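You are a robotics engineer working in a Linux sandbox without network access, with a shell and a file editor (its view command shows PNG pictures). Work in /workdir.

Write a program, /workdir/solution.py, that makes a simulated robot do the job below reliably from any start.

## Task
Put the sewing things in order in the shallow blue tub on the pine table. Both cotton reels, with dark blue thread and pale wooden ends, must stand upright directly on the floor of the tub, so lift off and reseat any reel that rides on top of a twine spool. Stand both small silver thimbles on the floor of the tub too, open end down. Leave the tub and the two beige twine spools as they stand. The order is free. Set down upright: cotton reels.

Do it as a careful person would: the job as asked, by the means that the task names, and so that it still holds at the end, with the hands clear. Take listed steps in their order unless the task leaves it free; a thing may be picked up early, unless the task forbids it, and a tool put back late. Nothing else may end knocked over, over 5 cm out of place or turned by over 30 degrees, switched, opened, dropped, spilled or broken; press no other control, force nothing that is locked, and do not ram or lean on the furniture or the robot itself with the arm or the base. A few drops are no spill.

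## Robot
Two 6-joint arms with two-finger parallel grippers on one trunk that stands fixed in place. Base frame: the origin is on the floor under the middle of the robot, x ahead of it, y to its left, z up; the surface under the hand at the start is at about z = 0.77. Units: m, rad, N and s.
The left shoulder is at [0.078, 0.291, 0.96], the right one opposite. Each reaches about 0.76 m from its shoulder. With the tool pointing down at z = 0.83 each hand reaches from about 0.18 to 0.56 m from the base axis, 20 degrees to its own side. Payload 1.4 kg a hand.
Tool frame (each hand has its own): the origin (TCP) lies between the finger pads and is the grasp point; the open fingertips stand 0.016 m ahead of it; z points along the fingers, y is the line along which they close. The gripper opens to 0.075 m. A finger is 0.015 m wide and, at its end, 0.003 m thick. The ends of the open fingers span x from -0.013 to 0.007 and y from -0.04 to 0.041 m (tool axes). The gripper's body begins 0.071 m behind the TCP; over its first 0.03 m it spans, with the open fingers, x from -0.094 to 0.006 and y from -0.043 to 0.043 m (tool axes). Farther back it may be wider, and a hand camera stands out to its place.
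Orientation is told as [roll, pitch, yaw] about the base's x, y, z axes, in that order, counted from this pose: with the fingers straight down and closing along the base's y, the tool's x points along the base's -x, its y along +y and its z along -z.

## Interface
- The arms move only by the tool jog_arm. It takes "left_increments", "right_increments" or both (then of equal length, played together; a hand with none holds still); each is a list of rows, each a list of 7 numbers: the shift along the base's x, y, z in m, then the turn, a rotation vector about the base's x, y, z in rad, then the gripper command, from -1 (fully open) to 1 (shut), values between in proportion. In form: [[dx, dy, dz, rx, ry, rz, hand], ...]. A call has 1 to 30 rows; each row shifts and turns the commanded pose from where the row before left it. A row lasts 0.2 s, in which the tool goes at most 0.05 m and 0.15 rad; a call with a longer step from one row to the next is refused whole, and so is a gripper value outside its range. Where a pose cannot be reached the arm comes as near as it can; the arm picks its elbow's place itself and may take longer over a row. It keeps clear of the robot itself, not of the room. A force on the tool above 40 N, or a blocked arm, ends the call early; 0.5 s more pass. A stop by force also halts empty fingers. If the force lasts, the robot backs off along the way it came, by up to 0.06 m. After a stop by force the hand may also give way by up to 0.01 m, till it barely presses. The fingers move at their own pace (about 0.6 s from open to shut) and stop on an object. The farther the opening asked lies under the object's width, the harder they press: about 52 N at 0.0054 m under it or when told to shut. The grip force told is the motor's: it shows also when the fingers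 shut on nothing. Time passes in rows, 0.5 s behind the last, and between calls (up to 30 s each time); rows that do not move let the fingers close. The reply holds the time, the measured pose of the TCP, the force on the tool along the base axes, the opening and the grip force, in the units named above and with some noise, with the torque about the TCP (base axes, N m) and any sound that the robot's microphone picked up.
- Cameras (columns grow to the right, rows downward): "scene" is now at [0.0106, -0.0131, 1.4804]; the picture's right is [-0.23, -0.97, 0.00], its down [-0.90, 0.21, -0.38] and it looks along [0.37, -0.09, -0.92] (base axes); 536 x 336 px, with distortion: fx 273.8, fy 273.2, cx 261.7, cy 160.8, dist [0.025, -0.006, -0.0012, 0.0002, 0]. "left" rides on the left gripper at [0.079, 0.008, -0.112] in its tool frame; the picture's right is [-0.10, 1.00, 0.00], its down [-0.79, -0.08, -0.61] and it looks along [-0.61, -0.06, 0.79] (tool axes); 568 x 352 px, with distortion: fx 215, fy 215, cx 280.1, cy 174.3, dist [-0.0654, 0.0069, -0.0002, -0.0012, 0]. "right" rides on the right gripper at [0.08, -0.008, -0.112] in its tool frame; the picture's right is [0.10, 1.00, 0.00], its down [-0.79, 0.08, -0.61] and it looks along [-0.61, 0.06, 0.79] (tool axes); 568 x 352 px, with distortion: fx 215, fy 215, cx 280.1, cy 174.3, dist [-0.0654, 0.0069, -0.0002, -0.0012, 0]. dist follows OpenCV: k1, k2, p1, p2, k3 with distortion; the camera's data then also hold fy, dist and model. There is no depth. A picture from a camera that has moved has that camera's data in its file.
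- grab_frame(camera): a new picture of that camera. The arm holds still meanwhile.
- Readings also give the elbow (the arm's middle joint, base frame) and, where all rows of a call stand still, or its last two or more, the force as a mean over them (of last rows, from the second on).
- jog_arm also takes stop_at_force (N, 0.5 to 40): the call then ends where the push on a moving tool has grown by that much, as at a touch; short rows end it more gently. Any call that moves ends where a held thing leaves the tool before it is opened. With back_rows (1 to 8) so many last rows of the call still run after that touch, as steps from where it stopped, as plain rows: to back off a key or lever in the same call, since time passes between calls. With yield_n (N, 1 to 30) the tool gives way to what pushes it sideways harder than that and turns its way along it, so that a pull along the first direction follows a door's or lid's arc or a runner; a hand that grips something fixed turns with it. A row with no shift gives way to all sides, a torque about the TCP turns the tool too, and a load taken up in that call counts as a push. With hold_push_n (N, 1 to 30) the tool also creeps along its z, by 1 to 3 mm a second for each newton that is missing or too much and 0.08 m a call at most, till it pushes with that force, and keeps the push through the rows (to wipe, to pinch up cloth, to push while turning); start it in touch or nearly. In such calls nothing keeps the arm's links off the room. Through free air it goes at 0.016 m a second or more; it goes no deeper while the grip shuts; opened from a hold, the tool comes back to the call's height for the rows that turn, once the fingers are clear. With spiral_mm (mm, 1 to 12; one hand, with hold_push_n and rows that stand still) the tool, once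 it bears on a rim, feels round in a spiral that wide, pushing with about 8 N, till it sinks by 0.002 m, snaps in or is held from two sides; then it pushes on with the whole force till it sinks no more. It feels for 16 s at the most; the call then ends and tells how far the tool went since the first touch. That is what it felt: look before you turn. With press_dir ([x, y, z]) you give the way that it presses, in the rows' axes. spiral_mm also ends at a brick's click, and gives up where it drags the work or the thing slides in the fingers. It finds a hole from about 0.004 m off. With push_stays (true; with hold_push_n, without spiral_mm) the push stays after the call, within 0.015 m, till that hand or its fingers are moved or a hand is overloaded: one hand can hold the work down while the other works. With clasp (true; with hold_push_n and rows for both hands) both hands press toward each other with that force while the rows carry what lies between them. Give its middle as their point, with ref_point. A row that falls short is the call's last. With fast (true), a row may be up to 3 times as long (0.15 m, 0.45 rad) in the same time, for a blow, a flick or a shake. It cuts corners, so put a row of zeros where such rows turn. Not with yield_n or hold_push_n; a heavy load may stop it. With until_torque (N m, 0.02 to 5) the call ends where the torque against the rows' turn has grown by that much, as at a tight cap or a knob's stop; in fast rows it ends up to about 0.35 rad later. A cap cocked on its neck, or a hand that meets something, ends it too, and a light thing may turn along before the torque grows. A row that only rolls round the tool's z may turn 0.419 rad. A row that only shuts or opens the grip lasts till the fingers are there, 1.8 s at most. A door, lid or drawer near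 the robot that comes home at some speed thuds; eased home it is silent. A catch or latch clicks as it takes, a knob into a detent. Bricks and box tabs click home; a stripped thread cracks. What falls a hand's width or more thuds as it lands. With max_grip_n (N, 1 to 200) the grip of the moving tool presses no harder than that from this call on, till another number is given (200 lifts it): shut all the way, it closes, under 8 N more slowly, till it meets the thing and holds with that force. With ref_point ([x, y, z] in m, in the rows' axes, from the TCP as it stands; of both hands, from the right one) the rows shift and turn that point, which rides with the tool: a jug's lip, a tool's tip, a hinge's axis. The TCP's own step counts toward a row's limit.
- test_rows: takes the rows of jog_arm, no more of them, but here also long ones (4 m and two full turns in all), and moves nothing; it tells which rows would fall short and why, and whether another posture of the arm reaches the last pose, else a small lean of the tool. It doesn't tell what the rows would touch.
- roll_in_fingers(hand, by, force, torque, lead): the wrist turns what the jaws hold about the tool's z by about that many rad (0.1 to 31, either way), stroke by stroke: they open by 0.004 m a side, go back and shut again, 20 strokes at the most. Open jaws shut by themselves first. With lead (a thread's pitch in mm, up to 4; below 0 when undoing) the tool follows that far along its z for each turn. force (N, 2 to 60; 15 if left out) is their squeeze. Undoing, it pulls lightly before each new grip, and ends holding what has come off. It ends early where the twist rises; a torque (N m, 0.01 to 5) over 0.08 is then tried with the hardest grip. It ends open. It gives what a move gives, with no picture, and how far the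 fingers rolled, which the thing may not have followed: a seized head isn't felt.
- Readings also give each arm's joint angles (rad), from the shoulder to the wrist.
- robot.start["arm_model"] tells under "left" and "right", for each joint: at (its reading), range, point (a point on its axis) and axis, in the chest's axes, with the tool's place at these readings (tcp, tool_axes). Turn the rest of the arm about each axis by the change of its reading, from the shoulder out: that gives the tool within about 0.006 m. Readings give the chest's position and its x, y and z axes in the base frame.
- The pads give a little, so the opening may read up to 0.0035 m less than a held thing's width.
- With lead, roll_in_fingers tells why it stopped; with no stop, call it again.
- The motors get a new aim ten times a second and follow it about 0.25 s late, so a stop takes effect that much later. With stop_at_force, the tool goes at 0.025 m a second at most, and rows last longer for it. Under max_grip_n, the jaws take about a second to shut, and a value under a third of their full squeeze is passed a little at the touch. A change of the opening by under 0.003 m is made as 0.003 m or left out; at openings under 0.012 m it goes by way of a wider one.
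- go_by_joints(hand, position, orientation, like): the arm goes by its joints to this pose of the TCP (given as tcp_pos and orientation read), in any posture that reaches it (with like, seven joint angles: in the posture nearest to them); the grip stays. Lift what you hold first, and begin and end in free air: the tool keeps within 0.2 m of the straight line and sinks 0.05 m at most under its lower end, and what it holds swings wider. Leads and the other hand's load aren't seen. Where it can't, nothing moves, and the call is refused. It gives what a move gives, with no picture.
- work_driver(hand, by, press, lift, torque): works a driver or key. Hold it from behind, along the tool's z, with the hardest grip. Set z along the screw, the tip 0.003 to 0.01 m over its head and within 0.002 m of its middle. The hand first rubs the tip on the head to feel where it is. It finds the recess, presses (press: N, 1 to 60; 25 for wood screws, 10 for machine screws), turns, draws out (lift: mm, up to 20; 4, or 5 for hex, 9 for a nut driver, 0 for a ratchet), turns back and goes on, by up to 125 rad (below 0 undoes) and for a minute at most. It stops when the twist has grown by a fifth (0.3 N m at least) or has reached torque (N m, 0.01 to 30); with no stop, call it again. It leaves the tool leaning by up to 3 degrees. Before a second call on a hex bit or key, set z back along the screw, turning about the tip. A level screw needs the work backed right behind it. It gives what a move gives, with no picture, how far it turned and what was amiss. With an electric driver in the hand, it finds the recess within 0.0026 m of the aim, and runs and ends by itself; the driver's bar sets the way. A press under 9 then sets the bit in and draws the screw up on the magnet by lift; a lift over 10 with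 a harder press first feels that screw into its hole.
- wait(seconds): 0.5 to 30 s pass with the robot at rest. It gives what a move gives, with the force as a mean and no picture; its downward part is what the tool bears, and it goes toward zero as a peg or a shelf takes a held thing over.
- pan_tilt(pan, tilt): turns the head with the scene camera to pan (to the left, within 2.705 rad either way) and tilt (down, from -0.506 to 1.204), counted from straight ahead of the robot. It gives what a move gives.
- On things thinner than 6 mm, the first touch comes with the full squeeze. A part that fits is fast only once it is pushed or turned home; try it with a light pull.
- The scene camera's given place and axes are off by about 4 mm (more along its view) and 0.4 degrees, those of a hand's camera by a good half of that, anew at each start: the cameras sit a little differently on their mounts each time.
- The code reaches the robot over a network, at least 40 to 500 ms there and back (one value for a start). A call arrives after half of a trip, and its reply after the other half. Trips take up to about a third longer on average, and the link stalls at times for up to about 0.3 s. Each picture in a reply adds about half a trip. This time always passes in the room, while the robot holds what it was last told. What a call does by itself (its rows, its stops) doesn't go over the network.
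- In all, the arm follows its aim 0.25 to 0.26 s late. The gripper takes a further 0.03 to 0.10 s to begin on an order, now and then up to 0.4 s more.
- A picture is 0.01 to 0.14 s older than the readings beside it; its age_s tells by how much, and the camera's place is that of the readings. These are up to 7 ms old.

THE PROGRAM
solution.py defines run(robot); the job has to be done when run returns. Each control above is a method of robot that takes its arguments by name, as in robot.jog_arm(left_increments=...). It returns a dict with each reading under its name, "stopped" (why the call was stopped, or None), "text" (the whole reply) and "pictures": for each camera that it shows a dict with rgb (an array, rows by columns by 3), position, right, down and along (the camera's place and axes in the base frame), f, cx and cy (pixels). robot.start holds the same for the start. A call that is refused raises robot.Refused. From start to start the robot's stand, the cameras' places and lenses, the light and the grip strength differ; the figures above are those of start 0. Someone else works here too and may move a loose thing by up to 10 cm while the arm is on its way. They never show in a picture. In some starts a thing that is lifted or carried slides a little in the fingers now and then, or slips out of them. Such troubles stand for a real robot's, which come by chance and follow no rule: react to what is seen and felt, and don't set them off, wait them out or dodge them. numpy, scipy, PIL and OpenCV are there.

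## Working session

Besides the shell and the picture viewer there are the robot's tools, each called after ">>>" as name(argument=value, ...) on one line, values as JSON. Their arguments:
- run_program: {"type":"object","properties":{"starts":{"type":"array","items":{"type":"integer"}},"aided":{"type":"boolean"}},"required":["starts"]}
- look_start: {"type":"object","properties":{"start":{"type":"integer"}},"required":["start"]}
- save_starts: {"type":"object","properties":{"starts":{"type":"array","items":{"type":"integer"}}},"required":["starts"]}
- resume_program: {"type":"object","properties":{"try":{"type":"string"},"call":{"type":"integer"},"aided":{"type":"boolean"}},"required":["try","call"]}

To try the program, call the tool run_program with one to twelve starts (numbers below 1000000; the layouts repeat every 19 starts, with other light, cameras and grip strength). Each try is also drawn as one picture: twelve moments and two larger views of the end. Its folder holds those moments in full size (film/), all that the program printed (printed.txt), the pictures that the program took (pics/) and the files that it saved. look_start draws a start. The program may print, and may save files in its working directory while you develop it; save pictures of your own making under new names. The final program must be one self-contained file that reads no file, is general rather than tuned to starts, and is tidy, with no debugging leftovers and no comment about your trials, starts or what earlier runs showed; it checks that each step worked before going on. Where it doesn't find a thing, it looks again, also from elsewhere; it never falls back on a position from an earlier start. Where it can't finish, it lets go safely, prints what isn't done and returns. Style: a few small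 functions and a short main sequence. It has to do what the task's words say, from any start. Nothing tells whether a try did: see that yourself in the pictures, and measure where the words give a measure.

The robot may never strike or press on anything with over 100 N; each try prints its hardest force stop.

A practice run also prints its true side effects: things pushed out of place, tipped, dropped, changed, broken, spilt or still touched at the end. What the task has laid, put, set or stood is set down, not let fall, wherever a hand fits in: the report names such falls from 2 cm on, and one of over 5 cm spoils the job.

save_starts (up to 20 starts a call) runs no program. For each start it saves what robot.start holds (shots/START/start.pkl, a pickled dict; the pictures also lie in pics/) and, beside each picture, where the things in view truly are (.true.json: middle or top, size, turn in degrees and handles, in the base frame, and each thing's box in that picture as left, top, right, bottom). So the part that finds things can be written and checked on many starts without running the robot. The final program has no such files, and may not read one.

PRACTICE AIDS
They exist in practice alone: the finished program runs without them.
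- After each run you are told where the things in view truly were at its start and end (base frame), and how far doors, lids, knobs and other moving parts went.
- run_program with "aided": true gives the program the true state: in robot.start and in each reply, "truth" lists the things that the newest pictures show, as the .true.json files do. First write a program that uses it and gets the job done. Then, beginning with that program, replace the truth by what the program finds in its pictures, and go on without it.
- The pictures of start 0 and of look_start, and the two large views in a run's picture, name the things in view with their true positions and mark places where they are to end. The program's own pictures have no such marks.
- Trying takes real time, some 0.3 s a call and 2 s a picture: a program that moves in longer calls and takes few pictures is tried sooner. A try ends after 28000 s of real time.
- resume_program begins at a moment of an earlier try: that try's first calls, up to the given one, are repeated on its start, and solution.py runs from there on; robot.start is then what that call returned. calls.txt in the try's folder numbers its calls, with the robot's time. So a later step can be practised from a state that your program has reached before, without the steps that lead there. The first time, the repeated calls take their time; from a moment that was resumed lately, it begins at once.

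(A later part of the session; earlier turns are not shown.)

View /workdir/view/z.png

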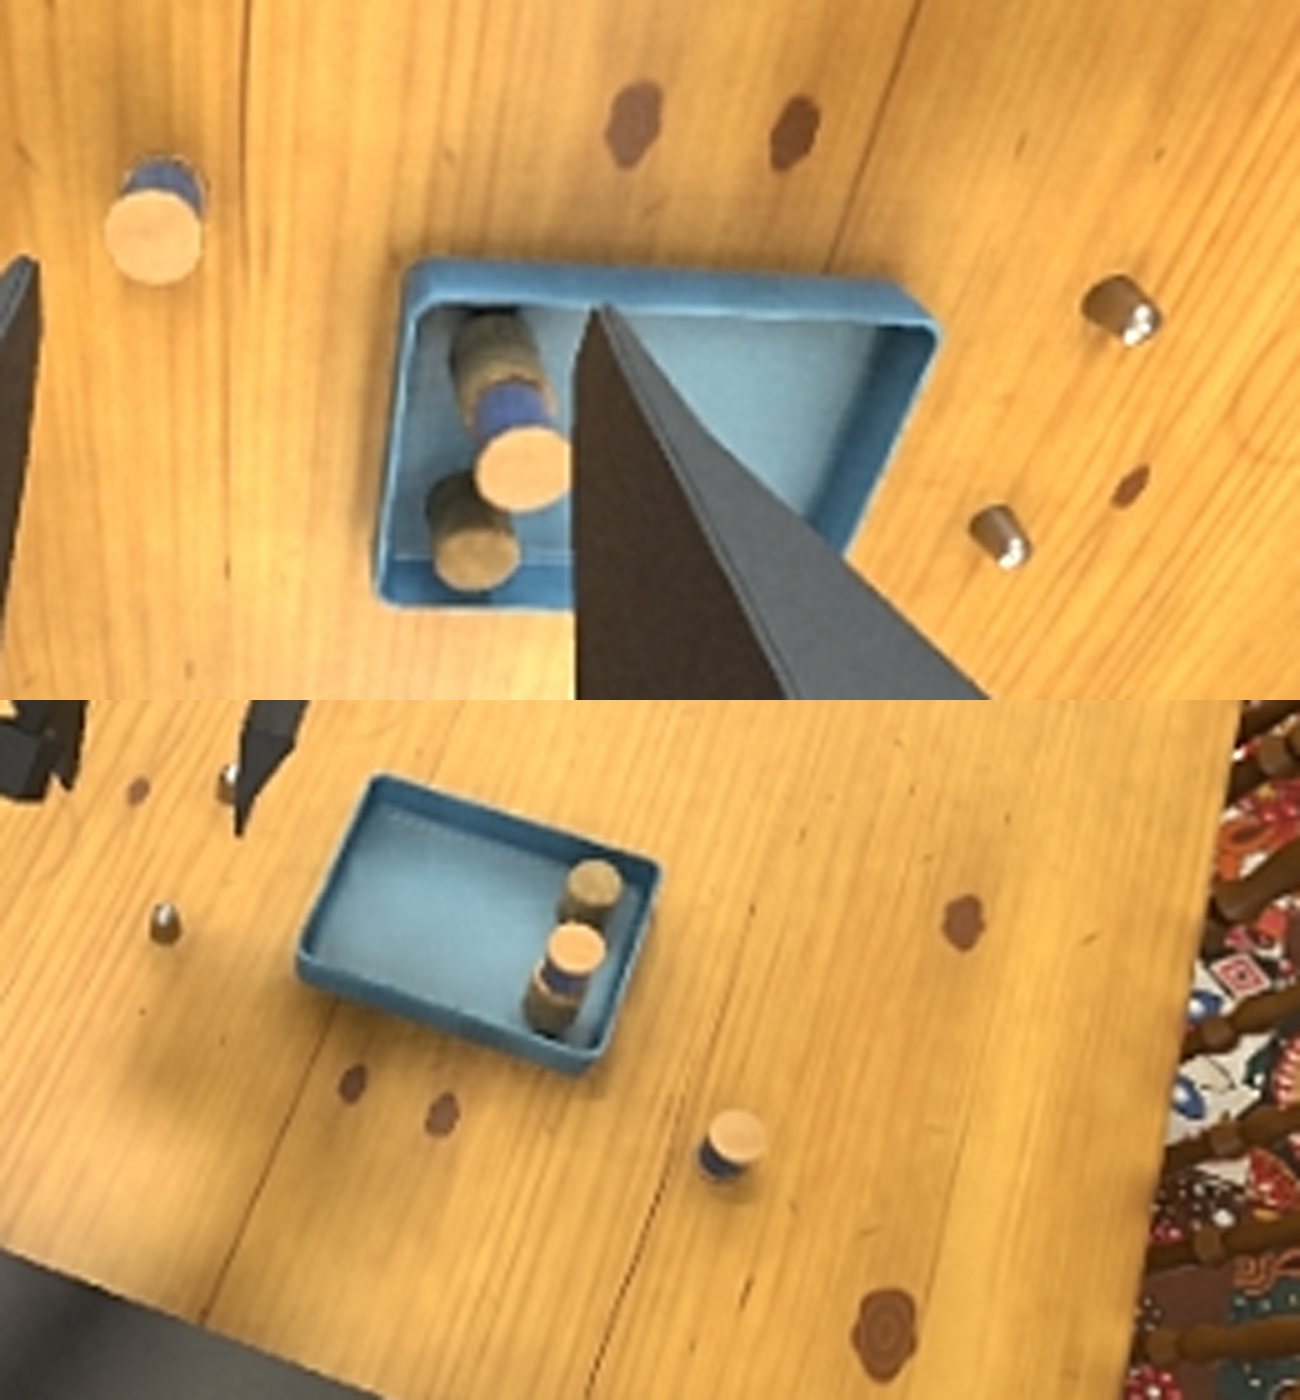

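```bash
cd /workdir; cat > solution.py <<'E'
import numpy as np, pickle, time
from scipy.spatial.transform import Rotation as Rot
LOG=[]
def run(robot):
    st=robot.start
    print([k for k in st], [m for m in dir(robot) if not m.startswith('_')])
    print(st.get('truth'))
    cur={'r':st}
    def rec(tag,r):
        LOG.append((tag,r)); cur['r']={**cur['r'],**r}
        return r
    def jog(h,d,rv=(0,0,0),g=-1,still=1,step=0.03,**kw):
        d=np.array(d,float); rv=np.array(rv,float)
        n=max(1,int(np.ceil(max(np.linalg.norm(d)/step,np.linalg.norm(rv)/0.12))))
        rows=[[*(d/n),*(rv/n),g]]*n+[[0,0,0,0,0,0,g]]*still
        p0=np.array(cur['r'][h+'_tcp_pos'])
        r=rec('jog',robot.jog_arm(**{h+'_increments':[list(map(float,x)) for x in rows]},**kw))
        print(h,'cmd',d.round(4),rv.round(3),'moved',(np.array(r[h+'_tcp_pos'])-p0).round(4),'at',r[h+'_tcp_pos'],r[h+'_orientation'],r[h+'_wrist_force'],r[h+'_finger_gap'],r['stopped'],list(r['pictures']),r['time_s'])
        return r
    def goto(h,p,yaw=0,g=-1):
        r=cur['r']
        R=Rot.from_euler('xyz',r[h+'_orientation'])
        return jog(h,np.array(p)-r[h+'_tcp_pos'],(Rot.from_euler('z',yaw)*R.inv()).as_rotvec(),g)
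    def snap(c,tag):
        r=rec(tag,robot.grab_frame(camera=c)); return r
    r=goto('left',[0.28,0.36,0.98]); print(r['text'])
    goto('right',[0.28,-0.36,0.98])
    r=rec('pan',robot.pan_tilt(pan=0.0,tilt=1.05)); print(r['text'],list(r['pictures']))
    r=snap('scene','scene'); print(r['text']); print(r.get('truth'))
    T=r['truth']
    if isinstance(T,dict): T=T.get('things',T)
    tub=[t for t in T if t['name']=='tablet tub' and 'centre' in t][0]['centre']
    tx,ty=tub[:2]
    goto('right',[tx,ty-0.03,0.92]); snap('right','hi')
    for d in ([0,0,0],[0.002,0,0],[0.002,0,0],[0.002,0,0],[-0.002,0,0],[-0.002,0,0],[-0.002,0,0],[0,0.002,0],[0,0.002,0],[0,0.002,0],[0,-0.002,0],[0,-0.002,0],[0,-0.002,0],[0,0,0.002],[0,0,0.002],[0,0,0.002],[0,0,-0.002],[0,0,-0.002],[0,0,-0.002]):
        jog('right',d)
    goto('right',[tx-0.032,ty-0.052,0.89]); snap('right','stack')
    goto('right',[tx,ty+0.02,0.89]); snap('right','mid')
    goto('right',[tx,ty+0.02,0.89],yaw=1.57); snap('right','mid90')
    goto('right',[tx-0.08,ty-0.16,0.89],yaw=0.5); snap('right','reel_hi')
    goto('right',[tx-0.08,ty-0.16,0.85],yaw=0.0); snap('right','reel'); snap('scene','s2')
    goto('right',[0.28,-0.36,0.98])
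    goto('left',[tx-0.06,ty+0.16,0.89]); snap('left','th_hi')
    goto('left',[tx-0.06,ty+0.16,0.84]); snap('left','th')
    goto('left',[tx+0.04,ty+0.16,0.84],g=0); snap('left','th2')
    goto('left',[tx+0.04,ty+0.16,0.84],yaw=-1.57,g=0); snap('left','th3')
    goto('left',[tx+0.03,ty+0.05,0.86],yaw=-1.57,g=1); snap('left','th4')
    pickle.dump(LOG,open('log.pkl','wb'))
E
```

```text
(no output)
```

>>> run_program(starts=[0], aided=true)

```text
start 0: the program ran to its end; ended at 55 s after 47 calls; force stops 0; side effects: none; picture: runs/002_start0/film.png
truly, at the start (base frame, m): cotton reel middle [0.418, -0.012, 0.826], turned 90.0 degrees; tablet tub top [0.45, 0.04, 0.774], turned 90.0 degrees; cotton reel middle [0.37, -0.12, 0.786], turned 90.0 degrees; thimble middle [0.39, 0.2, 0.781], turned 90.0 degrees; thimble middle [0.49, 0.2, 0.781], turned 90.0 degrees; twine spool middle [0.418, -0.012, 0.792], turned 90.0 degrees; twine spool middle [0.482, -0.012, 0.792], turned 90.0 degrees; tablet tub middle [0.45, 0.04, 0.785], turned 90.0 degrees
truly, at the end (base frame, m): cotton reel middle [0.418, -0.012, 0.826], turned 90.0 degrees; tablet tub top [0.45, 0.04, 0.774], turned 90.0 degrees; cotton reel middle [0.37, -0.12, 0.786], turned 90.0 degrees; thimble middle [0.39, 0.2, 0.781], turned 90.0 degrees; thimble middle [0.49, 0.2, 0.781], turned 90.0 degrees; tablet tub middle [0.45, 0.04, 0.785], turned 90.0 degrees; twine spool middle [0.482, -0.012, 0.792], turned 90.0 degrees; twine spool middle [0.418, -0.012, 0.792], turned 90.0 degrees
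.012, 0.002] [-0.4, -0.3, -1.4] 0.0751 None [] 27.5
right cmd [ 0.     0.    -0.002] [0. 0. 0.] moved [ 0.0003 -0.0001 -0.0001] at [0.4254, -0.0441, 0.9259] [0.017, -0.014, 0.0] [-0.1, 0.6, -1.9] 0.0751 None [] 28.6
right cmd [ 0.     0.    -0.002] [0. 0. 0.] moved [-0.0021 -0.0014 -0.002 ] at [0.4233, -0.0455, 0.9239] [0.01, -0.004, 0.0] [2.6, 3.0, 0.0] 0.0751 None [] 29.7
right cmd [ 0.     0.    -0.002] [0. 0. 0.] moved [-0.0024 -0.0019 -0.0028] at [0.4209, -0.0474, 0.9211] [0.004, 0.007, 0.0] [6.1, 4.0, 0.9] 0.0751 None [] 30.8
right cmd [-0.0029  0.0354 -0.0311] [-0.004 -0.007  0.   ] moved [-0.0046  0.0341 -0.0214] at [0.4163, -0.0133, 0.8997] [0.011, -0.007, 0.004] [-5.9, -4.9, -1.7] 0.0751 None [] 32.0
right cmd [ 0.0337  0.0733 -0.0097] [-0.011  0.007 -0.004] moved [ 0.0218  0.022  -0.0028] at [0.4381, 0.0087, 0.8969] [0.063, -0.077, 0.0] [-11.8, -9.8, -4.0] 0.0751 None [] 33.2
right cmd [ 0.0119  0.0513 -0.0069] [-0.11   0.011  1.566] moved [-0.0021  0.0007 -0.0059] at [0.436, 0.0094, 0.891] [0.051, -0.072, 0.045] [3.2, 2.0, 0.0] 0.0751 None [] 34.4
right cmd [-0.066  -0.1294 -0.001 ] [-0.069  0.056  0.453] moved [-0.0775 -0.137   0.001 ] at [0.3585, -0.1276, 0.892] [-0.039, 0.059, 0.503] [5.1, 3.2, 0.4] 0.0751 None [] 36.6
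right cmd [ 0.0115  0.0076 -0.042 ] [ 0.053 -0.048 -0.504] moved [ 0.0089  0.0052 -0.0366] at [0.3674, -0.1224, 0.8554] [-0.01, -0.005, 0.012] [-1.4, -1.2, 0.4] 0.0751 None [] 38.7
right cmd [-0.0874 -0.2376  0.1246] [ 0.01   0.005 -0.012] moved [-0.0891 -0.2373  0.117 ] at [0.2783, -0.3597, 0.9724] [-0.007, 0.016, -0.012] [-1.0, 1.4, -2.7] 0.0751 None [] 42.2
left cmd [ 0.1119 -0.1608 -0.0889] [ 0.    -0.012 -0.003] moved [ 0.1132 -0.1587 -0.0845] at [0.3913, 0.2021, 0.8944] [-0.007, -0.014, -0.001] [-4.3, 2.4, -0.4] 0.0751 None [] 44.7
left cmd [-0.0013 -0.0021 -0.0544] [0.007 0.014 0.001] moved [ 0.0054 -0.0034 -0.0506] at [0.3967, 0.1987, 0.8438] [-0.005, -0.012, -0.004] [0.5, 1.5, 1.5] 0.0751 None [] 46.3
left cmd [ 0.0933  0.0013 -0.0038] [0.005 0.012 0.004] moved [ 0.0876 -0.0047 -0.0072] at [0.4843, 0.194, 0.8366] [0.006, 0.006, 0.007] [-10.3, 2.9, -1.2] 0.0381 None [] 48.3
left cmd [0.0057 0.006  0.0034] [-0.009 -0.    -1.577] moved [ 0.0037  0.0119 -0.0069] at [0.488, 0.2059, 0.8297] [-0.01, 0.014, -1.567] [-4.4, 2.6, -0.9] 0.0381 None [] 52.3
left cmd [-0.008  -0.1159  0.0303] [-0.014 -0.01  -0.003] moved [-0.005  -0.1181  0.0402] at [0.483, 0.0878, 0.8699] [0.024, -0.007, -1.583] [-6.2, 5.0, -0.8] 0.0 None [] 54.4
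```

```bash
cd /workdir; ls -R runs/002_start0 | head -70; cut -c1-260 runs/002_start0/printed.txt; head -8 runs/002_start0/calls.txt | cut -c1-200
```

```text
runs/002_start0:
calls.txt
film
film.png
log.pkl
pics
printed.txt
solution.py

runs/002_start0/film:
00_0s.png
01_6s.png
02_6s.png
03_12s.png
04_18s.png
05_23s.png
06_29s.png
07_34s.png
08_39s.png
09_45s.png
10_52s.png
11_55s.png

runs/002_start0/pics:
000_left.json
000_left.png
000_right.json
000_right.png
000_scene.json
000_scene.png
005_scene.json
005_scene.png
007_right.json
007_right.png
032_right.json
032_right.png
034_right.json
034_right.png
037_right.json
037_right.png
039_right.json
039_right.png
041_right.json
041_right.png
042_scene.json
042_scene.png
046_left.json
046_left.png
048_left.json
048_left.png
050_left.json
050_left.png
053_left.json
053_left.png
055_left.json
055_left.png
['stopped', 'text', 'time_s', 'left_tcp_pos', 'left_orientation', 'left_wrist_force', 'left_ft_torque', 'left_finger_gap', 'left_finger_force', 'left_joint angles', 'left_elbow', 'right_tcp_pos', 'right_orientation', 'right_wrist_force', 'right_ft_torque', 'ri
[{'name': 'cotton reel', 'centre': [0.418, -0.012, 0.826], 'size': [0.029, 0.029, 0.032], 'yaw': 90.0, 'tilt': 0, 'foot_top_z': [0.81, 0.842]}, {'name': 'tablet tub', 'top': [0.45, 0.04, 0.774], 'size': [0.164, 0.124], 'yaw': 90.0}, {'name': 'cotton reel', 'ce
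left cmd [-0.0132  0.2006 -0.0423] [0.008 0.004 0.   ] moved [-0.014   0.2015 -0.0427] at [0.2792, 0.3609, 0.9796] [0.0, 0.01, 0.003] [3.4, 1.1, 2.6] 0.0751 None [] 2.2
time_s: 2.2
left_tcp_pos: [0.2792, 0.3609, 0.9796]
left_orientation: [0.0, 0.01, 0.003]
left_wrist_force: [3.4, 1.1, 2.6]
left_ft_torque: [0.01, 0.01, -0.01]
left_finger_gap: 0.0751
left_finger_force: 0.1
left_joint angles: [-0.227, 0.0, 0.0, 1.829, 1.321, 1.574, -0.222]
left_elbow: [0.08, 0.3049, 1.2239]
right_tcp_pos: [0.3166, -0.1067, 0.9681]
right_orientation: [0.002, -0.007, 0.004]
right_wrist_force: [-0.3, 0.1, -0.5]
right_ft_torque: [-0.03, -0.01, 0.04]
right_finger_gap: 0.0751
right_finger_force: 0.0
right_joint angles: [0.572, 0.323, 0.0, 1.494, 1.318, 1.573, 0.569]
right_elbow: [0.1471, -0.244, 1.21]
left joints allow a turn about the tool's z of: [1.92, -2.443]
chest position: [0.0001, -0.0, 0.9601]
chest axes: [[1.0, 0.0, 0.0], [0.0, 1.0, 0.0], [0.0, 0.0, 1.0]]
head pan, tilt: [-0.229, 1.176]
right cmd [-0.0366 -0.2533  0.0119] [-0.002  0.007 -0.004] moved [-0.036  -0.2546  0.0116] at [0.2806, -0.3613, 0.9797] [-0.009, 0.0, 0.0] [-0.1, -0.4, 0.0] 0.0751 None [] 4.9
time_s: 6.3
left_tcp_pos: [0.279, 0.3608, 0.9795]
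left_orientation: [0.0, 0.01, 0.003]
left_wrist_force: [2.4, 0.3, 1.5]
left_ft_torque: [0.04, 0.07, 0.02]
left_finger_gap: 0.0751
left_finger_force: 0.1
left_joint angles: [-0.227, 0.0, 0.0, 1.829, 1.321, 1.574, -0.222]
left_elbow: [0.0801, 0.3041, 1.224]
right_tcp_pos: [0.2805, -0.3613, 0.9797]
right_orientation: [-0.007, 0.0, 0.0]
right_wrist_force: [3.2, 1.1, 0.1]
right_ft_torque: [-0.07, -0.01, 0.0]
right_finger_gap: 0.0751
right_finger_force: 0.0
right_joint angles: [-0.223, -0.003, 0.0, 1.831, 1.312, 1.578, -0.223]
right_elbow: [0.0782, -0.3041, 1.2241]
chest position: [0.0001, -0.0, 0.9601]
chest axes: [[1.0, 0.0, 0.0], [0.0, 1.0, 0.0], [0.0, 0.0, 1.0]]
head pan, tilt: [0.0, 1.051] []
taken
[{'name': 'cotton reel', 'centre': [0.418, -0.012, 0.826], 'size': [0.029, 0.029, 0.032], 'yaw': 90.0, 'tilt': 0, 'foot_top_z': [0.81, 0.842]}, {'name': 'tablet tub', 'top': [0.45, 0.04, 0.774], 'size': [0.164, 0.124], 'yaw': 90.0}, {'name': 'cotton reel', 'ce
right cmd [ 0.1695  0.3713 -0.0597] [0.007 0.    0.   ] moved [ 0.146   0.3171 -0.0487] at [0.4265, -0.0442, 0.931] [0.024, -0.024, 0.004] [-6.8, -3.2, -3.1] 0.0751 None [] 9.6
right cmd [0. 0. 0.] [0. 0. 0.] moved [0.0011 0.001  0.0015] at [0.4276, -0.0432, 0.9325] [0.028, -0.031, 0.003] [-8.6, -5.8, -4.6] 0.0751 None [] 11.1
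right cmd [0.002 0.    0.   ] [0. 0. 0.] moved [0.0039 0.0015 0.    ] at [0.4315, -0.0417, 0.9325] [0.035, -0.042, 0.002] [-7.0, -4.4, -3.2] 0.0751 None [] 12.2
right cmd [0.002 0.    0.   ] [0. 0. 0.] moved [ 0.0026  0.0005 -0.001 ] at [0.4341, -0.0412, 0.9315] [0.037, -0.047, 0.002] [-7.3, -4.8, -2.9] 0.0751 None [] 13.2
right cmd [0.002 0.    0.   ] [0. 0. 0.] moved [ 0.0022  0.0005 -0.0005] at [0.4363, -0.0407, 0.931] [0.04, -0.051, 0.0] [-1.5, -1.6, -0.8] 0.0751 None [] 14.3
right cmd [-0.002  0.     0.   ] [0. 0. 0.] moved [-0.0021 -0.0013 -0.0026] at [0.4342, -0.042, 0.9284] [0.033, -0.04, 0.0] [2.0, 1.5, 0.3] 0.0751 None [] 15.4
right cmd [-0.002  0.     0.   ] [0. 0. 0.] moved [-0.004  -0.0018 -0.0048] at [0.4302, -0.0438, 0.9236] [0.021, -0.019, 0.002] [0.9, 1.1, -0.3] 0.0751 None [] 16.5
right cmd [-0.002  0.     0.   ] [0. 0. 0.] moved [-0.0037 -0.0017 -0.0012] at [0.4265, -0.0455, 0.9224] [0.012, -0.007, 0.002] [5.6, 3.2, 0.3] 0.0751 None [] 17.6
right cmd [0.    0.002 0.   ] [0. 0. 0.] moved [-0.0011  0.0004  0.0004] at [0.4254, -0.0451, 0.9228] [0.012, -0.007, 0.004] [1.5, -0.5, -1.7] 0.0751 None [] 18.7
right cmd [0.    0.002 0.   ] [0. 0. 0.] moved [0.0023 0.0022 0.0032] at [0.4277, -0.0429, 0.926] [0.021, -0.021, 0.003] [-2.7, -2.8, -2.1] 0.0751 None [] 19.8
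right cmd [0.    0.002 0.   ] [0. 0. 0.] moved [0.0002 0.0031 0.0019] at [0.4279, -0.0398, 0.9279] [0.026, -0.028, 0.003] [-5.4, -5.2, -3.1] 0.0751 None [] 20.9
right cmd [ 0.    -0.002  0.   ] [0. 0. 0.] moved [ 0.0001 -0.0005 -0.0003] at [0.428, -0.0403, 0.9276] [0.026, -0.026, 0.003] [3.2, 1.6, 1.1] 0.0751 None [] 22.0
right cmd [ 0.    -0.002  0.   ] [0. 0. 0.] moved [-0.0034 -0.0031 -0.005 ] at [0.4246, -0.0434, 0.9226] [0.014, -0.007, 0.002] [5.5, 3.4, -0.1] 0.0751 None [] 23.1
right cmd [ 0.    -0.002  0.   ] [0. 0. 0.] moved [-0.0007 -0.0016 -0.0005] at [0.4239, -0.045, 0.9221] [0.01, -0.002, 0.0] [6.1, 4.7, 1.2] 0.0751 None [] 24.2
right cmd [0.    0.    0.002] [0. 0. 0.] moved [-0.0003 -0.0002  0.0002] at [0.4236, -0.0452, 0.9223] [0.01, -0.002, 0.0] [-1.0, -0.6, -2.6] 0.0751 None [] 25.3
right cmd [0.    0.    0.002] [0. 0. 0.] moved [ 0.0002 -0.0002  0.0003] at [0.4238, -0.0454, 0.9226] [0.01, -0.002, 0.0] [-0.2, 0.4, -1.2] 0.0751 None [] 26.4
right cmd [0.    0.    0.002] [0. 0. 0.] moved [0.0013 0.0014 0.0034] at [0.4251, -0.044, 0.926] [0.017, -0.012, 0.002] [-0.4, -0.3, -1.4] 0.0751 None [] 27.5
right cmd [ 0.     0.    -0.002] [0. 0. 0.] moved [ 0.0003 -0.0001 -0.0001] at [0.4254, -0.0441, 0.9259] [0.017, -0.014, 0.0] [-0.1, 0.6, -1.9] 0.0751 None [] 28.6
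right cmd [ 0.     0.    -0.002] [0. 0. 0.] moved [-0.0021 -0.0014 -0.002 ] at [0.4233, -0.0455, 0.9239] [0.01, -0.004, 0.0] [2.6, 3.0, 0.0] 0.0751 None [] 29.7
right cmd [ 0.     0.    -0.002] [0. 0. 0.] moved [-0.0024 -0.0019 -0.0028] at [0.4209, -0.0474, 0.9211] [0.004, 0.007, 0.0] [6.1, 4.0, 0.9] 0.0751 None [] 30.8
right cmd [-0.0029  0.0354 -0.0311] [-0.004 -0.007  0.   ] moved [-0.0046  0.0341 -0.0214] at [0.4163, -0.0133, 0.8997] [0.011, -0.007, 0.004] [-5.9, -4.9, -1.7] 0.0751 None [] 32.0
right cmd [ 0.0337  0.0733 -0.0097] [-0.011  0.007 -0.004] moved [ 0.0218  0.022  -0.0028] at [0.4381, 0.0087, 0.8969] [0.063, -0.077, 0.0] [-11.8, -9.8, -4.0] 0.0751 None [] 33.2
right cmd [ 0.0119  0.0513 -0.0069] [-0.11   0.011  1.566] moved [-0.0021  0.0007 -0.0059] at [0.436, 0.0094, 0.891] [0.051, -0.072, 0.045] [3.2, 2.0, 0.0] 0.0751 None [] 34.4
right cmd [-0.066  -0.1294 -0.001 ] [-0.069  0.056  0.453] moved [-0.0775 -0.137   0.001 ] at [0.3585, -0.1276, 0.892] [-0.039, 0.059, 0.503] [5.1, 3.2, 0.4] 0.0751 None [] 36.6
right cmd [ 0.0115  0.0076 -0.042 ] [ 0.053 -0.048 -0.504] moved [ 0.0089  0.0052 -0.0366] at [0.3674, -0.1224, 0.8554] [-0.01, -0.005, 0.012] [-1.4, -1.2, 0.4] 0.0751 None [] 38.7
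right cmd [-0.0874 -0.2376  0.1246] [ 0.01   0.005 -0.012] moved [-0.0891 -0.2373  0.117 ] at [0.2783, -0.3597, 0.9724] [-0.007, 0.016, -0.012] [-1.0, 1.4, -2.7] 0.0751 None [] 42.2
left cmd [ 0.1119 -0.1608 -0.0889] [ 0.    -0.012 -0.003] moved [ 0.1132 -0.1587 -0.0845] at [0.3913, 0.2021, 0.8944] [-0.007, -0.014, -0.001] [-4.3, 2.4, -0.4] 0.0751 None [] 44.7
left cmd [-0.0013 -0.0021 -0.0544] [0.007 0.014 0.001] moved [ 0.0054 -0.0034 -0.0506] at [0.3967, 0.1987, 0.8438] [-0.005, -0.012, -0.004] [0.5, 1.5, 1.5] 0.0751 None [] 46.3
left cmd [ 0.0933  0.0013 -0.0038] [0.005 0.012 0.004] moved [ 0.0876 -0.0047 -0.0072] at [0.4843, 0.194, 0.8366] [0.006, 0.006, 0.007] [-10.3, 2.9, -1.2] 0.0381 None [] 48.3
left cmd [0.0057 0.006  0.0034] [-0.009 -0.    -1.577] moved [ 0.0037  0.0119 -0.0069] at [0.488, 0.2059, 0.8297] [-0.01, 0.014, -1.567] [-4.4, 2.6, -0.9] 0.0381 None [] 52.3
left cmd [-0.008  -0.1159  0.0303] [-0.014 -0.01  -0.003] moved [-0.005  -0.1181  0.0402] at [0.483, 0.0878, 0.8699] [0.024, -0.007, -1.583] [-6.2, 5.0, -0.8] 0.0 None [] 54.4
1 2.2 s jog_arm
2 4.9 s jog_arm
3 6.3 s pan_tilt
4 6.4 s grab_frame
5 9.6 s jog_arm
6 9.8 s grab_frame
7 11.1 s jog_arm
8 12.2 s jog_arm
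```

View /workdir/runs/002_start0/film.png

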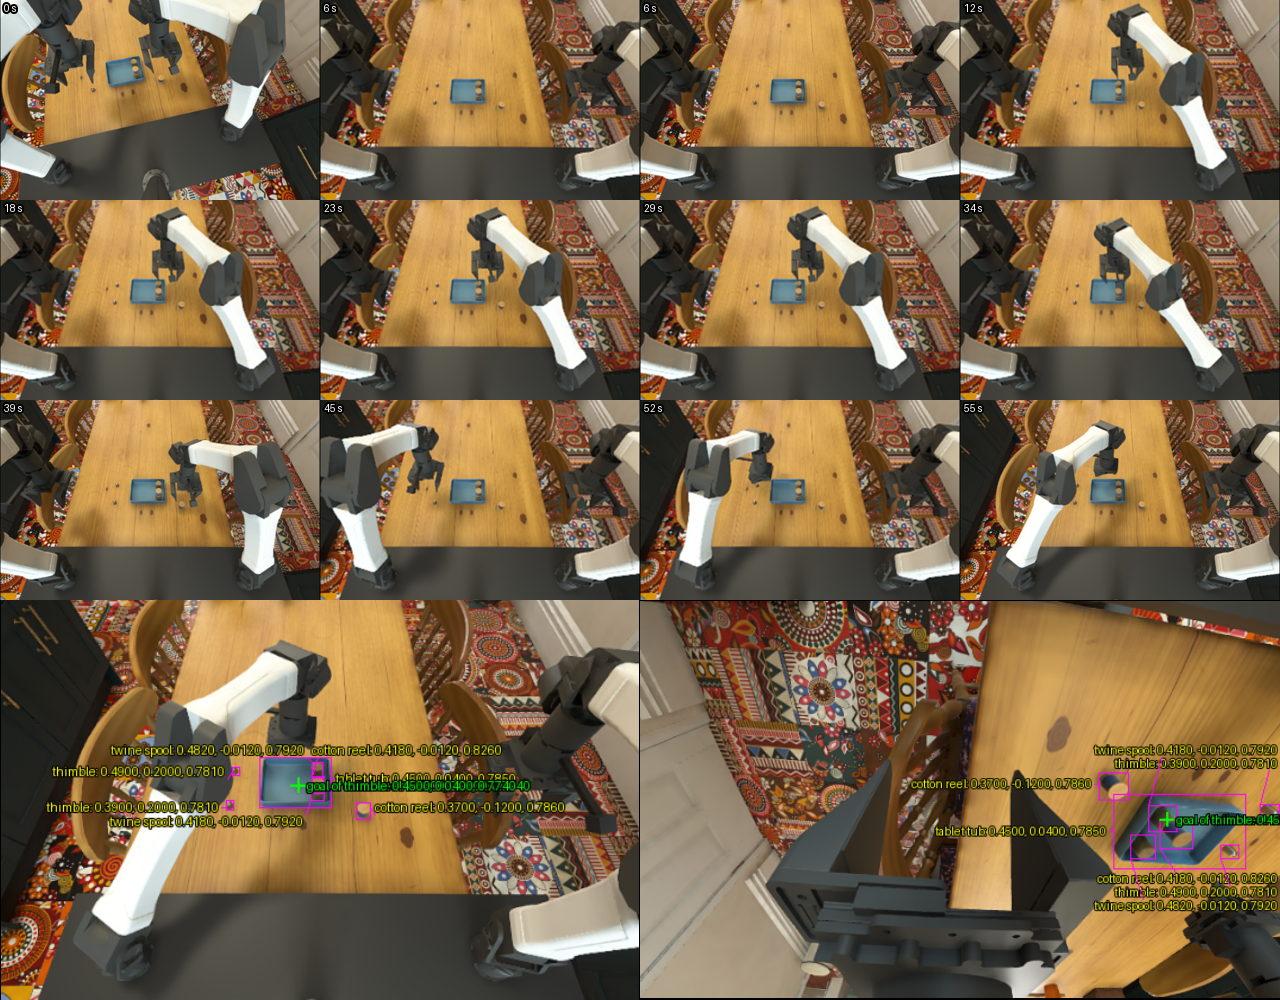

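```bash
cd /workdir; cat > sheet.py <<'E'
import cv2,numpy as np,sys
def sheet(ims,out,cols=3,size=None):
    size=size or (ims[0].shape[1],ims[0].shape[0])
    ims=[cv2.resize(i,size) for i in ims]
    while len(ims)%cols: ims.append(np.zeros_like(ims[0]))
    cv2.imwrite(out,np.vstack([np.hstack(ims[i:i+cols]) for i in range(0,len(ims),cols)]))
if __name__=='__main__':
    ims=[]
    for f in sys.argv[2:]:
        im=cv2.imread(f); cv2.putText(im,f.split('/')[-1],(4,14),0,0.45,(255,255,255),1); ims.append(im)
    sheet(ims,sys.argv[1],size=(568,352))
E
P=runs/002_start0/pics; python3 sheet.py view/a.png $P/005_scene.png $P/032_right.png $P/034_right.png $P/039_right.png $P/041_right.png $P/048_left.png $P/050_left.png $P/053_left.png $P/055_left.png; python3 -c "
import pickle
L=pickle.load(open('runs/002_start0/log.pkl','rb'))
print(L[3][1].keys()); print(L[4][1]['text']); print(L[5][1].keys()); print(L[5][1]['truth'])"
```

```text
dict_keys(['stopped', 'text', 'taken', 'truth', 'pictures'])
time_s: 9.6
left_tcp_pos: [0.2789, 0.3608, 0.9795]
left_orientation: [0.0, 0.01, 0.003]
left_wrist_force: [2.8, -0.2, 1.0]
left_ft_torque: [0.02, 0.03, 0.02]
left_finger_gap: 0.0751
left_finger_force: 0.1
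left_joint angles: [-0.227, 0.0, 0.0, 1.829, 1.321, 1.574, -0.222]
left_elbow: [0.0801, 0.3041, 1.224]
right_tcp_pos: [0.4265, -0.0442, 0.931]
right_orientation: [0.024, -0.024, 0.004]
right_wrist_force: [-6.8, -3.2, -3.1]
right_ft_torque: [0.09, -0.2, 0.01]
right_finger_gap: 0.0751
right_finger_force: 0.1
right_joint angles: [0.555, 0.909, 0.0, 0.703, 1.496, 1.562, 0.552]
right_elbow: [0.254, -0.18, 1.1219]
right hand out of reach, approached as far as the arm can: row 12 (row 12: joint 4 at its end (1 is at the shoulder); short by 0.007 m and 0.0 rad)
right joints allow a turn about the tool's z of: [1.396, 0.0]
chest position: [0.0001, -0.0, 0.9601]
chest axes: [[1.0, 0.0, 0.0], [0.0, 1.0, 0.0], [0.0, 0.0, 1.0]]
head pan, tilt: [0.0, 1.051]
dict_keys(['stopped', 'text', 'taken', 'truth', 'pictures'])
[{'name': 'cotton reel', 'centre': [0.418, -0.012, 0.826], 'size': [0.029, 0.029, 0.032], 'yaw': 90.0, 'tilt': 0, 'foot_top_z': [0.81, 0.842]}, {'name': 'tablet tub', 'top': [0.45, 0.04, 0.774], 'size': [0.164, 0.124], 'yaw': 90.0}, {'name': 'cotton reel', 'centre': [0.37, -0.12, 0.786], 'size': [0.029, 0.029, 0.032], 'yaw': 90.0, 'tilt': 0, 'foot_top_z': [0.77, 0.802]}, {'name': 'thimble', 'centre': [0.39, 0.2, 0.781], 'size': [0.019, 0.019, 0.022], 'yaw': 90.0, 'tilt': 0, 'foot_top_z': [0.77, 0.792]}, {'name': 'thimble', 'centre': [0.49, 0.2, 0.781], 'size': [0.019, 0.019, 0.022], 'yaw': 90.0, 'tilt': 0, 'foot_top_z': [0.77, 0.792]}, {'name': 'twine spool', 'centre': [0.418, -0.012, 0.792], 'size': [0.03, 0.03, 0.036], 'yaw': 90.0, 'tilt': 0, 'foot_top_z': [0.774, 0.81]}, {'name': 'twine spool', 'centre': [0.482, -0.012, 0.792], 'size': [0.03, 0.03, 0.036], 'yaw': 90.0, 'tilt': 0, 'foot_top_z': [0.774, 0.81]}, {'name': 'tablet tub', 'centre': [0.45, 0.04, 0.785], 'size':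 [0.17, 0.13, 0.03], 'yaw': 90.0, 'tilt': 0, 'foot_top_z': [0.77, 0.8]}]
```

View /workdir/view/a.png

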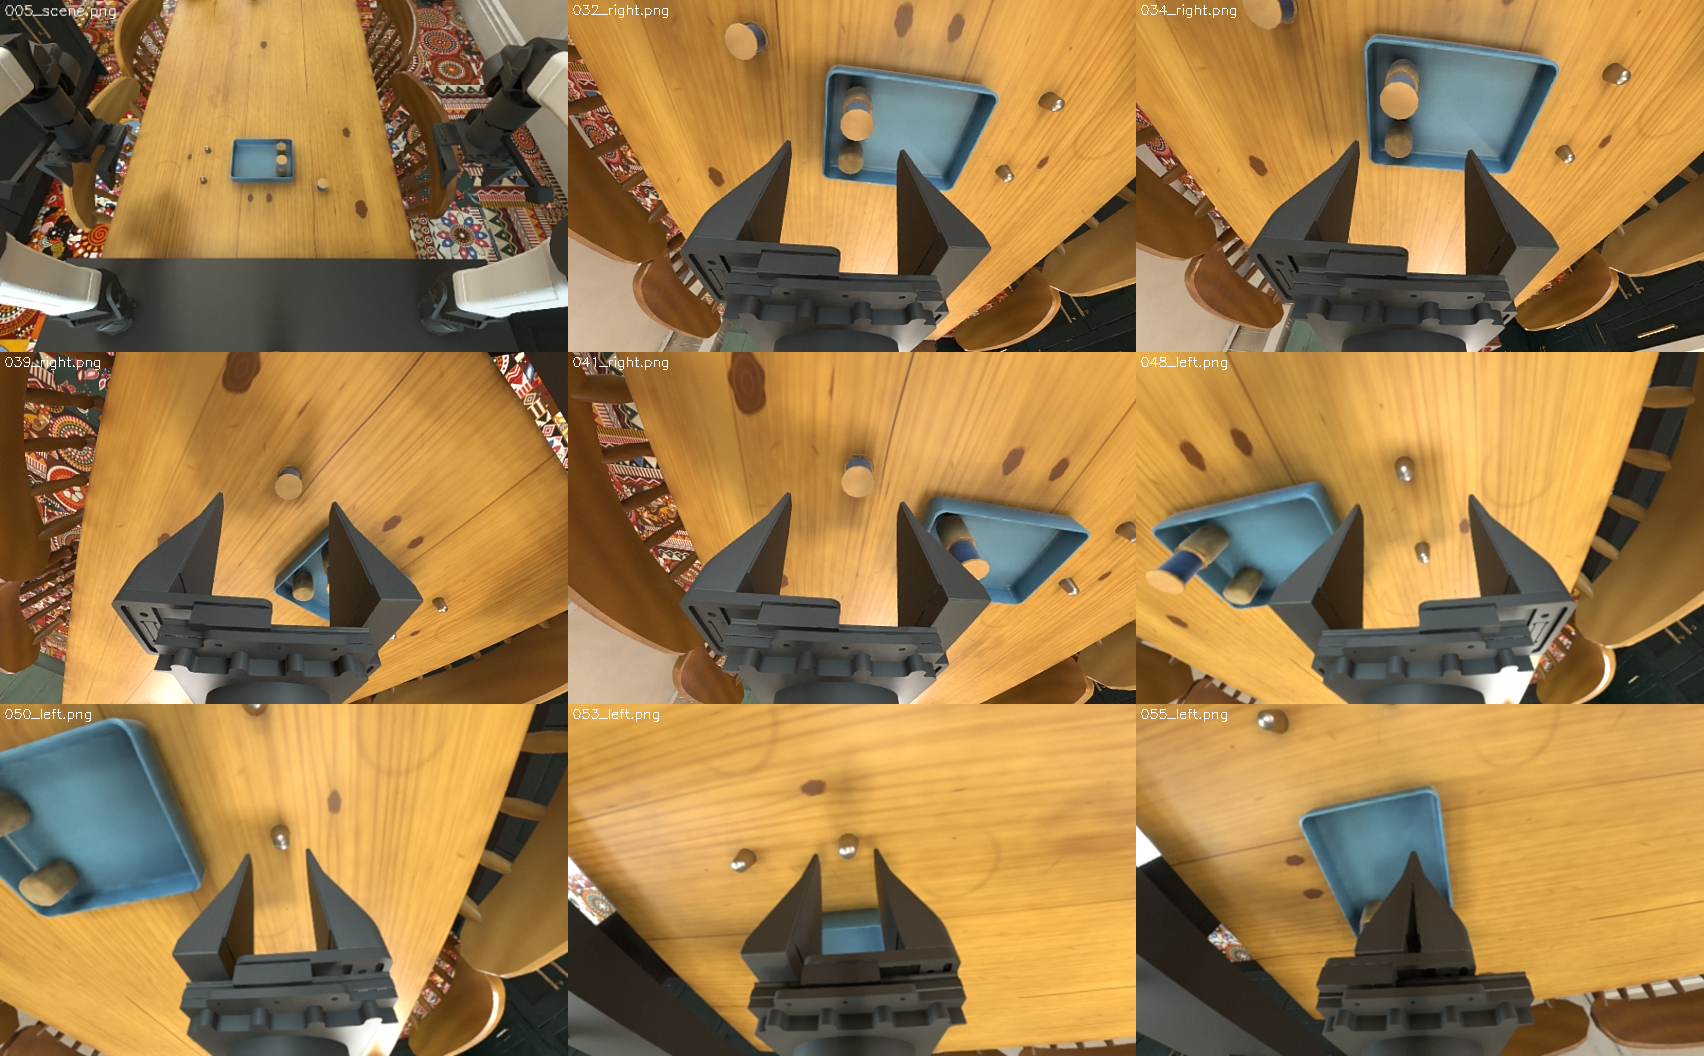

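```bash
cd /workdir; cat > geo.py <<'E'
import numpy as np, cv2
from scipy.spatial.transform import Rotation as Rot
from scipy.optimize import least_squares
def K(p): return np.array([[p['f'],0,p['cx']],[0,p.get('fy',p['f']),p['cy']],[0,0,1.]])
def axes(p):
    A=np.array([p['right'],p['down'],p['along']],float).T
    u,_,v=np.linalg.svd(A); return u@v
def undist(p,px): return cv2.undistortPointsIter(np.asarray(px,float).reshape(-1,1,2),K(p),np.array(p['dist'],float),None,None,(3,30,1e-9)).reshape(-1,2)
def proj(p,R,t,X):
    Xc=(np.asarray(X,float).reshape(-1,3)-t)@R
    return cv2.projectPoints(Xc,np.zeros(3),np.zeros(3),K(p),np.array(p['dist'],float))[0].reshape(-1,2)
def rrect(a,b,r,z,n=6):
    o=[]
    for k,(sx,sy) in enumerate([(1,1),(-1,1),(-1,-1),(1,-1)]):
        t=np.linspace(0,np.pi/2,n)+k*np.pi/2
        o.append(np.c_[sx*(a-r)+r*np.cos(t),sy*(b-r)+r*np.sin(t),np.full(n,z)])
    return np.vstack(o)
def tubmodel(a=0.065,b=0.085,r=0.008,inset=0.0,zb=0.77,zt=0.80):
    return np.vstack([rrect(a,b,r,zt),rrect(a-inset,b-inset,r,zb)])
def hulldist(poly,pts):
    h=poly[cv2.convexHull(poly.astype(np.float32),returnPoints=False)[:,0]]
    e=np.roll(h,-1,0)-h; n=np.c_[e[:,1],-e[:,0]]; n/=np.linalg.norm(n,axis=1)[:,None]+1e-12
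    return (pts@n.T-(h*n).sum(1)).max(1)
def tub_edge(p):
    im=cv2.GaussianBlur(p['rgb'].astype(np.float32),(0,0),0.7)
    r,g,b=im[...,0],im[...,1],im[...,2]
    c=(b-r)/(b+r+10)
    blue=((c>0.13)&((g-r)/(g+r+10)>0.08)).astype(np.uint8)
    blue=cv2.morphologyEx(blue,cv2.MORPH_OPEN,np.ones((2,2)))
    n,lab,st,_=cv2.connectedComponentsWithStats(blue)
    big=[i for i in range(1,n) if st[i,4]>0.08*st[1:,4].max()]
    m=np.isin(lab,big).astype(np.uint8)
    hull=cv2.convexHull(np.argwhere(m)[:,::-1].astype(np.int32))[:,0].astype(float)
    P=[];N=[]
    for a,b_ in zip(hull,np.roll(hull,-1,0)):
        L=np.linalg.norm(b_-a); t=(b_-a)/L
        for s in np.arange(0,L,2.): P.append(a+t*s); N.append([t[1],-t[0]])
    P=np.array(P);N=np.array(N)
    s=np.arange(-4,5.01,0.25)
    X=(P[:,None]+N[:,None]*s[None,:,None]).astype(np.float32)
    d=cv2.remap(b-r,X[...,0],X[...,1],cv2.INTER_LINEAR,borderMode=cv2.BORDER_CONSTANT,borderValue=0)
    cc=cv2.remap(c,X[...,0],X[...,1],cv2.INTER_LINEAR,borderMode=cv2.BORDER_CONSTANT,borderValue=0)
    ok=(cc[:,:8].min(1)>0.13)&(cc[:,-5:].max(1)<-0.2)
    mid=(d[:,4:10].mean(1)+d[:,-8:].mean(1))/2
    k=np.argmax(d<mid[:,None],1); ok&=k>0
    i=np.arange(len(k)); f=(d[i,k-1]-mid)/(d[i,k-1]-d[i,k]+1e-9)
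    return (P+N*(s[k-1]+0.25*f)[:,None])[ok]
def fit(p,pts,model,pivot,sig=(0.02,0.15)):
    R0=axes(p); t0=np.array(p['position'],float); u=undist(p,pts)
    def pose(x):
        D=Rot.from_rotvec(x[3:]).as_matrix(); return D@R0, pivot+x[:3]+D@(t0-pivot)
    def res(x):
        R,t=pose(x); Xc=(model-t)@R
        return np.r_[hulldist(Xc[:,:2]/Xc[:,2:],u)*p['f'],x[:3]/sig[0],x[3:]/sig[1]]
    x=np.zeros(6)
    for fs in (8,0.7): r=least_squares(res,x,loss='soft_l1' if fs>1 else 'cauchy',f_scale=fs,x_scale=[.001]*3+[.01]*3); x=r.x
    return x,pose(x),r.fun[:-6],np.sqrt(np.diag(np.linalg.inv(r.jac.T@r.jac)))
E
cat > t1.py <<'E'
import pickle; from geo import *; from sheet import sheet
np.set_printoptions(suppress=True,precision=2,linewidth=160)
L=pickle.load(open('runs/002_start0/log.pkl','rb'))
ims=[]
for tag,r in L:
    if tag=='jog': last=r
    for c,p in r['pictures'].items():
        if c=='scene': continue
        pts=tub_edge(p); model=tubmodel()+[0.45,0.04,0]
        x,(R,t),e,sd=fit(p,pts,model,np.array(last[c+'_tcp_pos']))
        print(tag,c,len(pts),'mm',x[:3]*1000,'deg',np.degrees(x[3:]),'rms',np.median(abs(e)).round(2),'sd',sd[:3]*1000,np.degrees(sd[3:]))
        im=cv2.resize(p['rgb'][...,::-1].copy(),None,fx=2,fy=2)
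        for q in pts: cv2.circle(im,tuple((q*2+.5).round().astype(int)),1,(0,0,255),-1)
        for q in proj(p,R,t,model): cv2.circle(im,tuple((q*2+.5).round().astype(int)),1,(0,255,0),-1)
        ims.append(im)
sheet([ims[i] for i in (1,5,7,8)],'view/a.png',2,(852,528))
E
python3 t1.py
```

```text
hi right 145 mm [-0.88 -1.36  2.16] deg [-3.42 -1.29 -0.37] rms 0.08 sd [2.31 2.68 1.05] [0.7  0.65 0.41]
stack right 190 mm [-3.1   0.46  1.45] deg [-4.48 -1.9  -0.38] rms 0.2 sd [1.03 0.96 0.88] [0.43 0.45 0.21]
mid right 218 mm [-1.42 -3.6  -5.45] deg [-3.92 -0.73 -0.41] rms 0.2 sd [0.88 0.83 0.49] [0.39 0.34 0.21]
mid90 right 227 mm [-1.56 -1.03 -1.12] deg [-3.85 -2.01 -0.63] rms 0.29 sd [0.96 0.86 0.49] [0.4  0.4  0.22]
reel_hi right 41 mm [ -1.11  -5.74 -49.97] deg [ -1.03 -14.89   2.17] rms 0.12 sd [19.57 21.31 21.51] [3.65 6.02 4.76]
reel right 80 mm [  3.55 -11.71  -1.51] deg [-1.18  0.55  1.62] rms 0.08 sd [11.16 13.56  7.2 ] [2.57 1.74 2.91]
th_hi left 56 mm [ 0.06 13.91 -3.25] deg [ 2.12  2.08 -4.3 ] rms 0.11 sd [3.33 2.79 8.78] [1.7  0.5  0.58]
th left 61 mm [-4.19  5.05  3.79] deg [ 4.66  1.42 -3.04] rms 0.07 sd [ 5.74 12.07  9.46] [3.48 0.99 1.82]
th2 left 159 mm [-0.16  3.39  1.24] deg [ 3.74  1.16 -4.56] rms 0.07 sd [0.99 0.51 0.53] [0.22 1.03 0.12]
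th3 left 2 mm [3.82 0.   0.95] deg [-0.58 -0.35 16.06] rms 0.94 sd [22.33 20.   20.14] [ 8.71  8.64 10.14]
th4 left 120 mm [4.4  7.   5.69] deg [ 4.9  -1.62 -4.25] rms 0.04 sd [4.99 1.56 4.79] [0.49 3.3  0.24]
```

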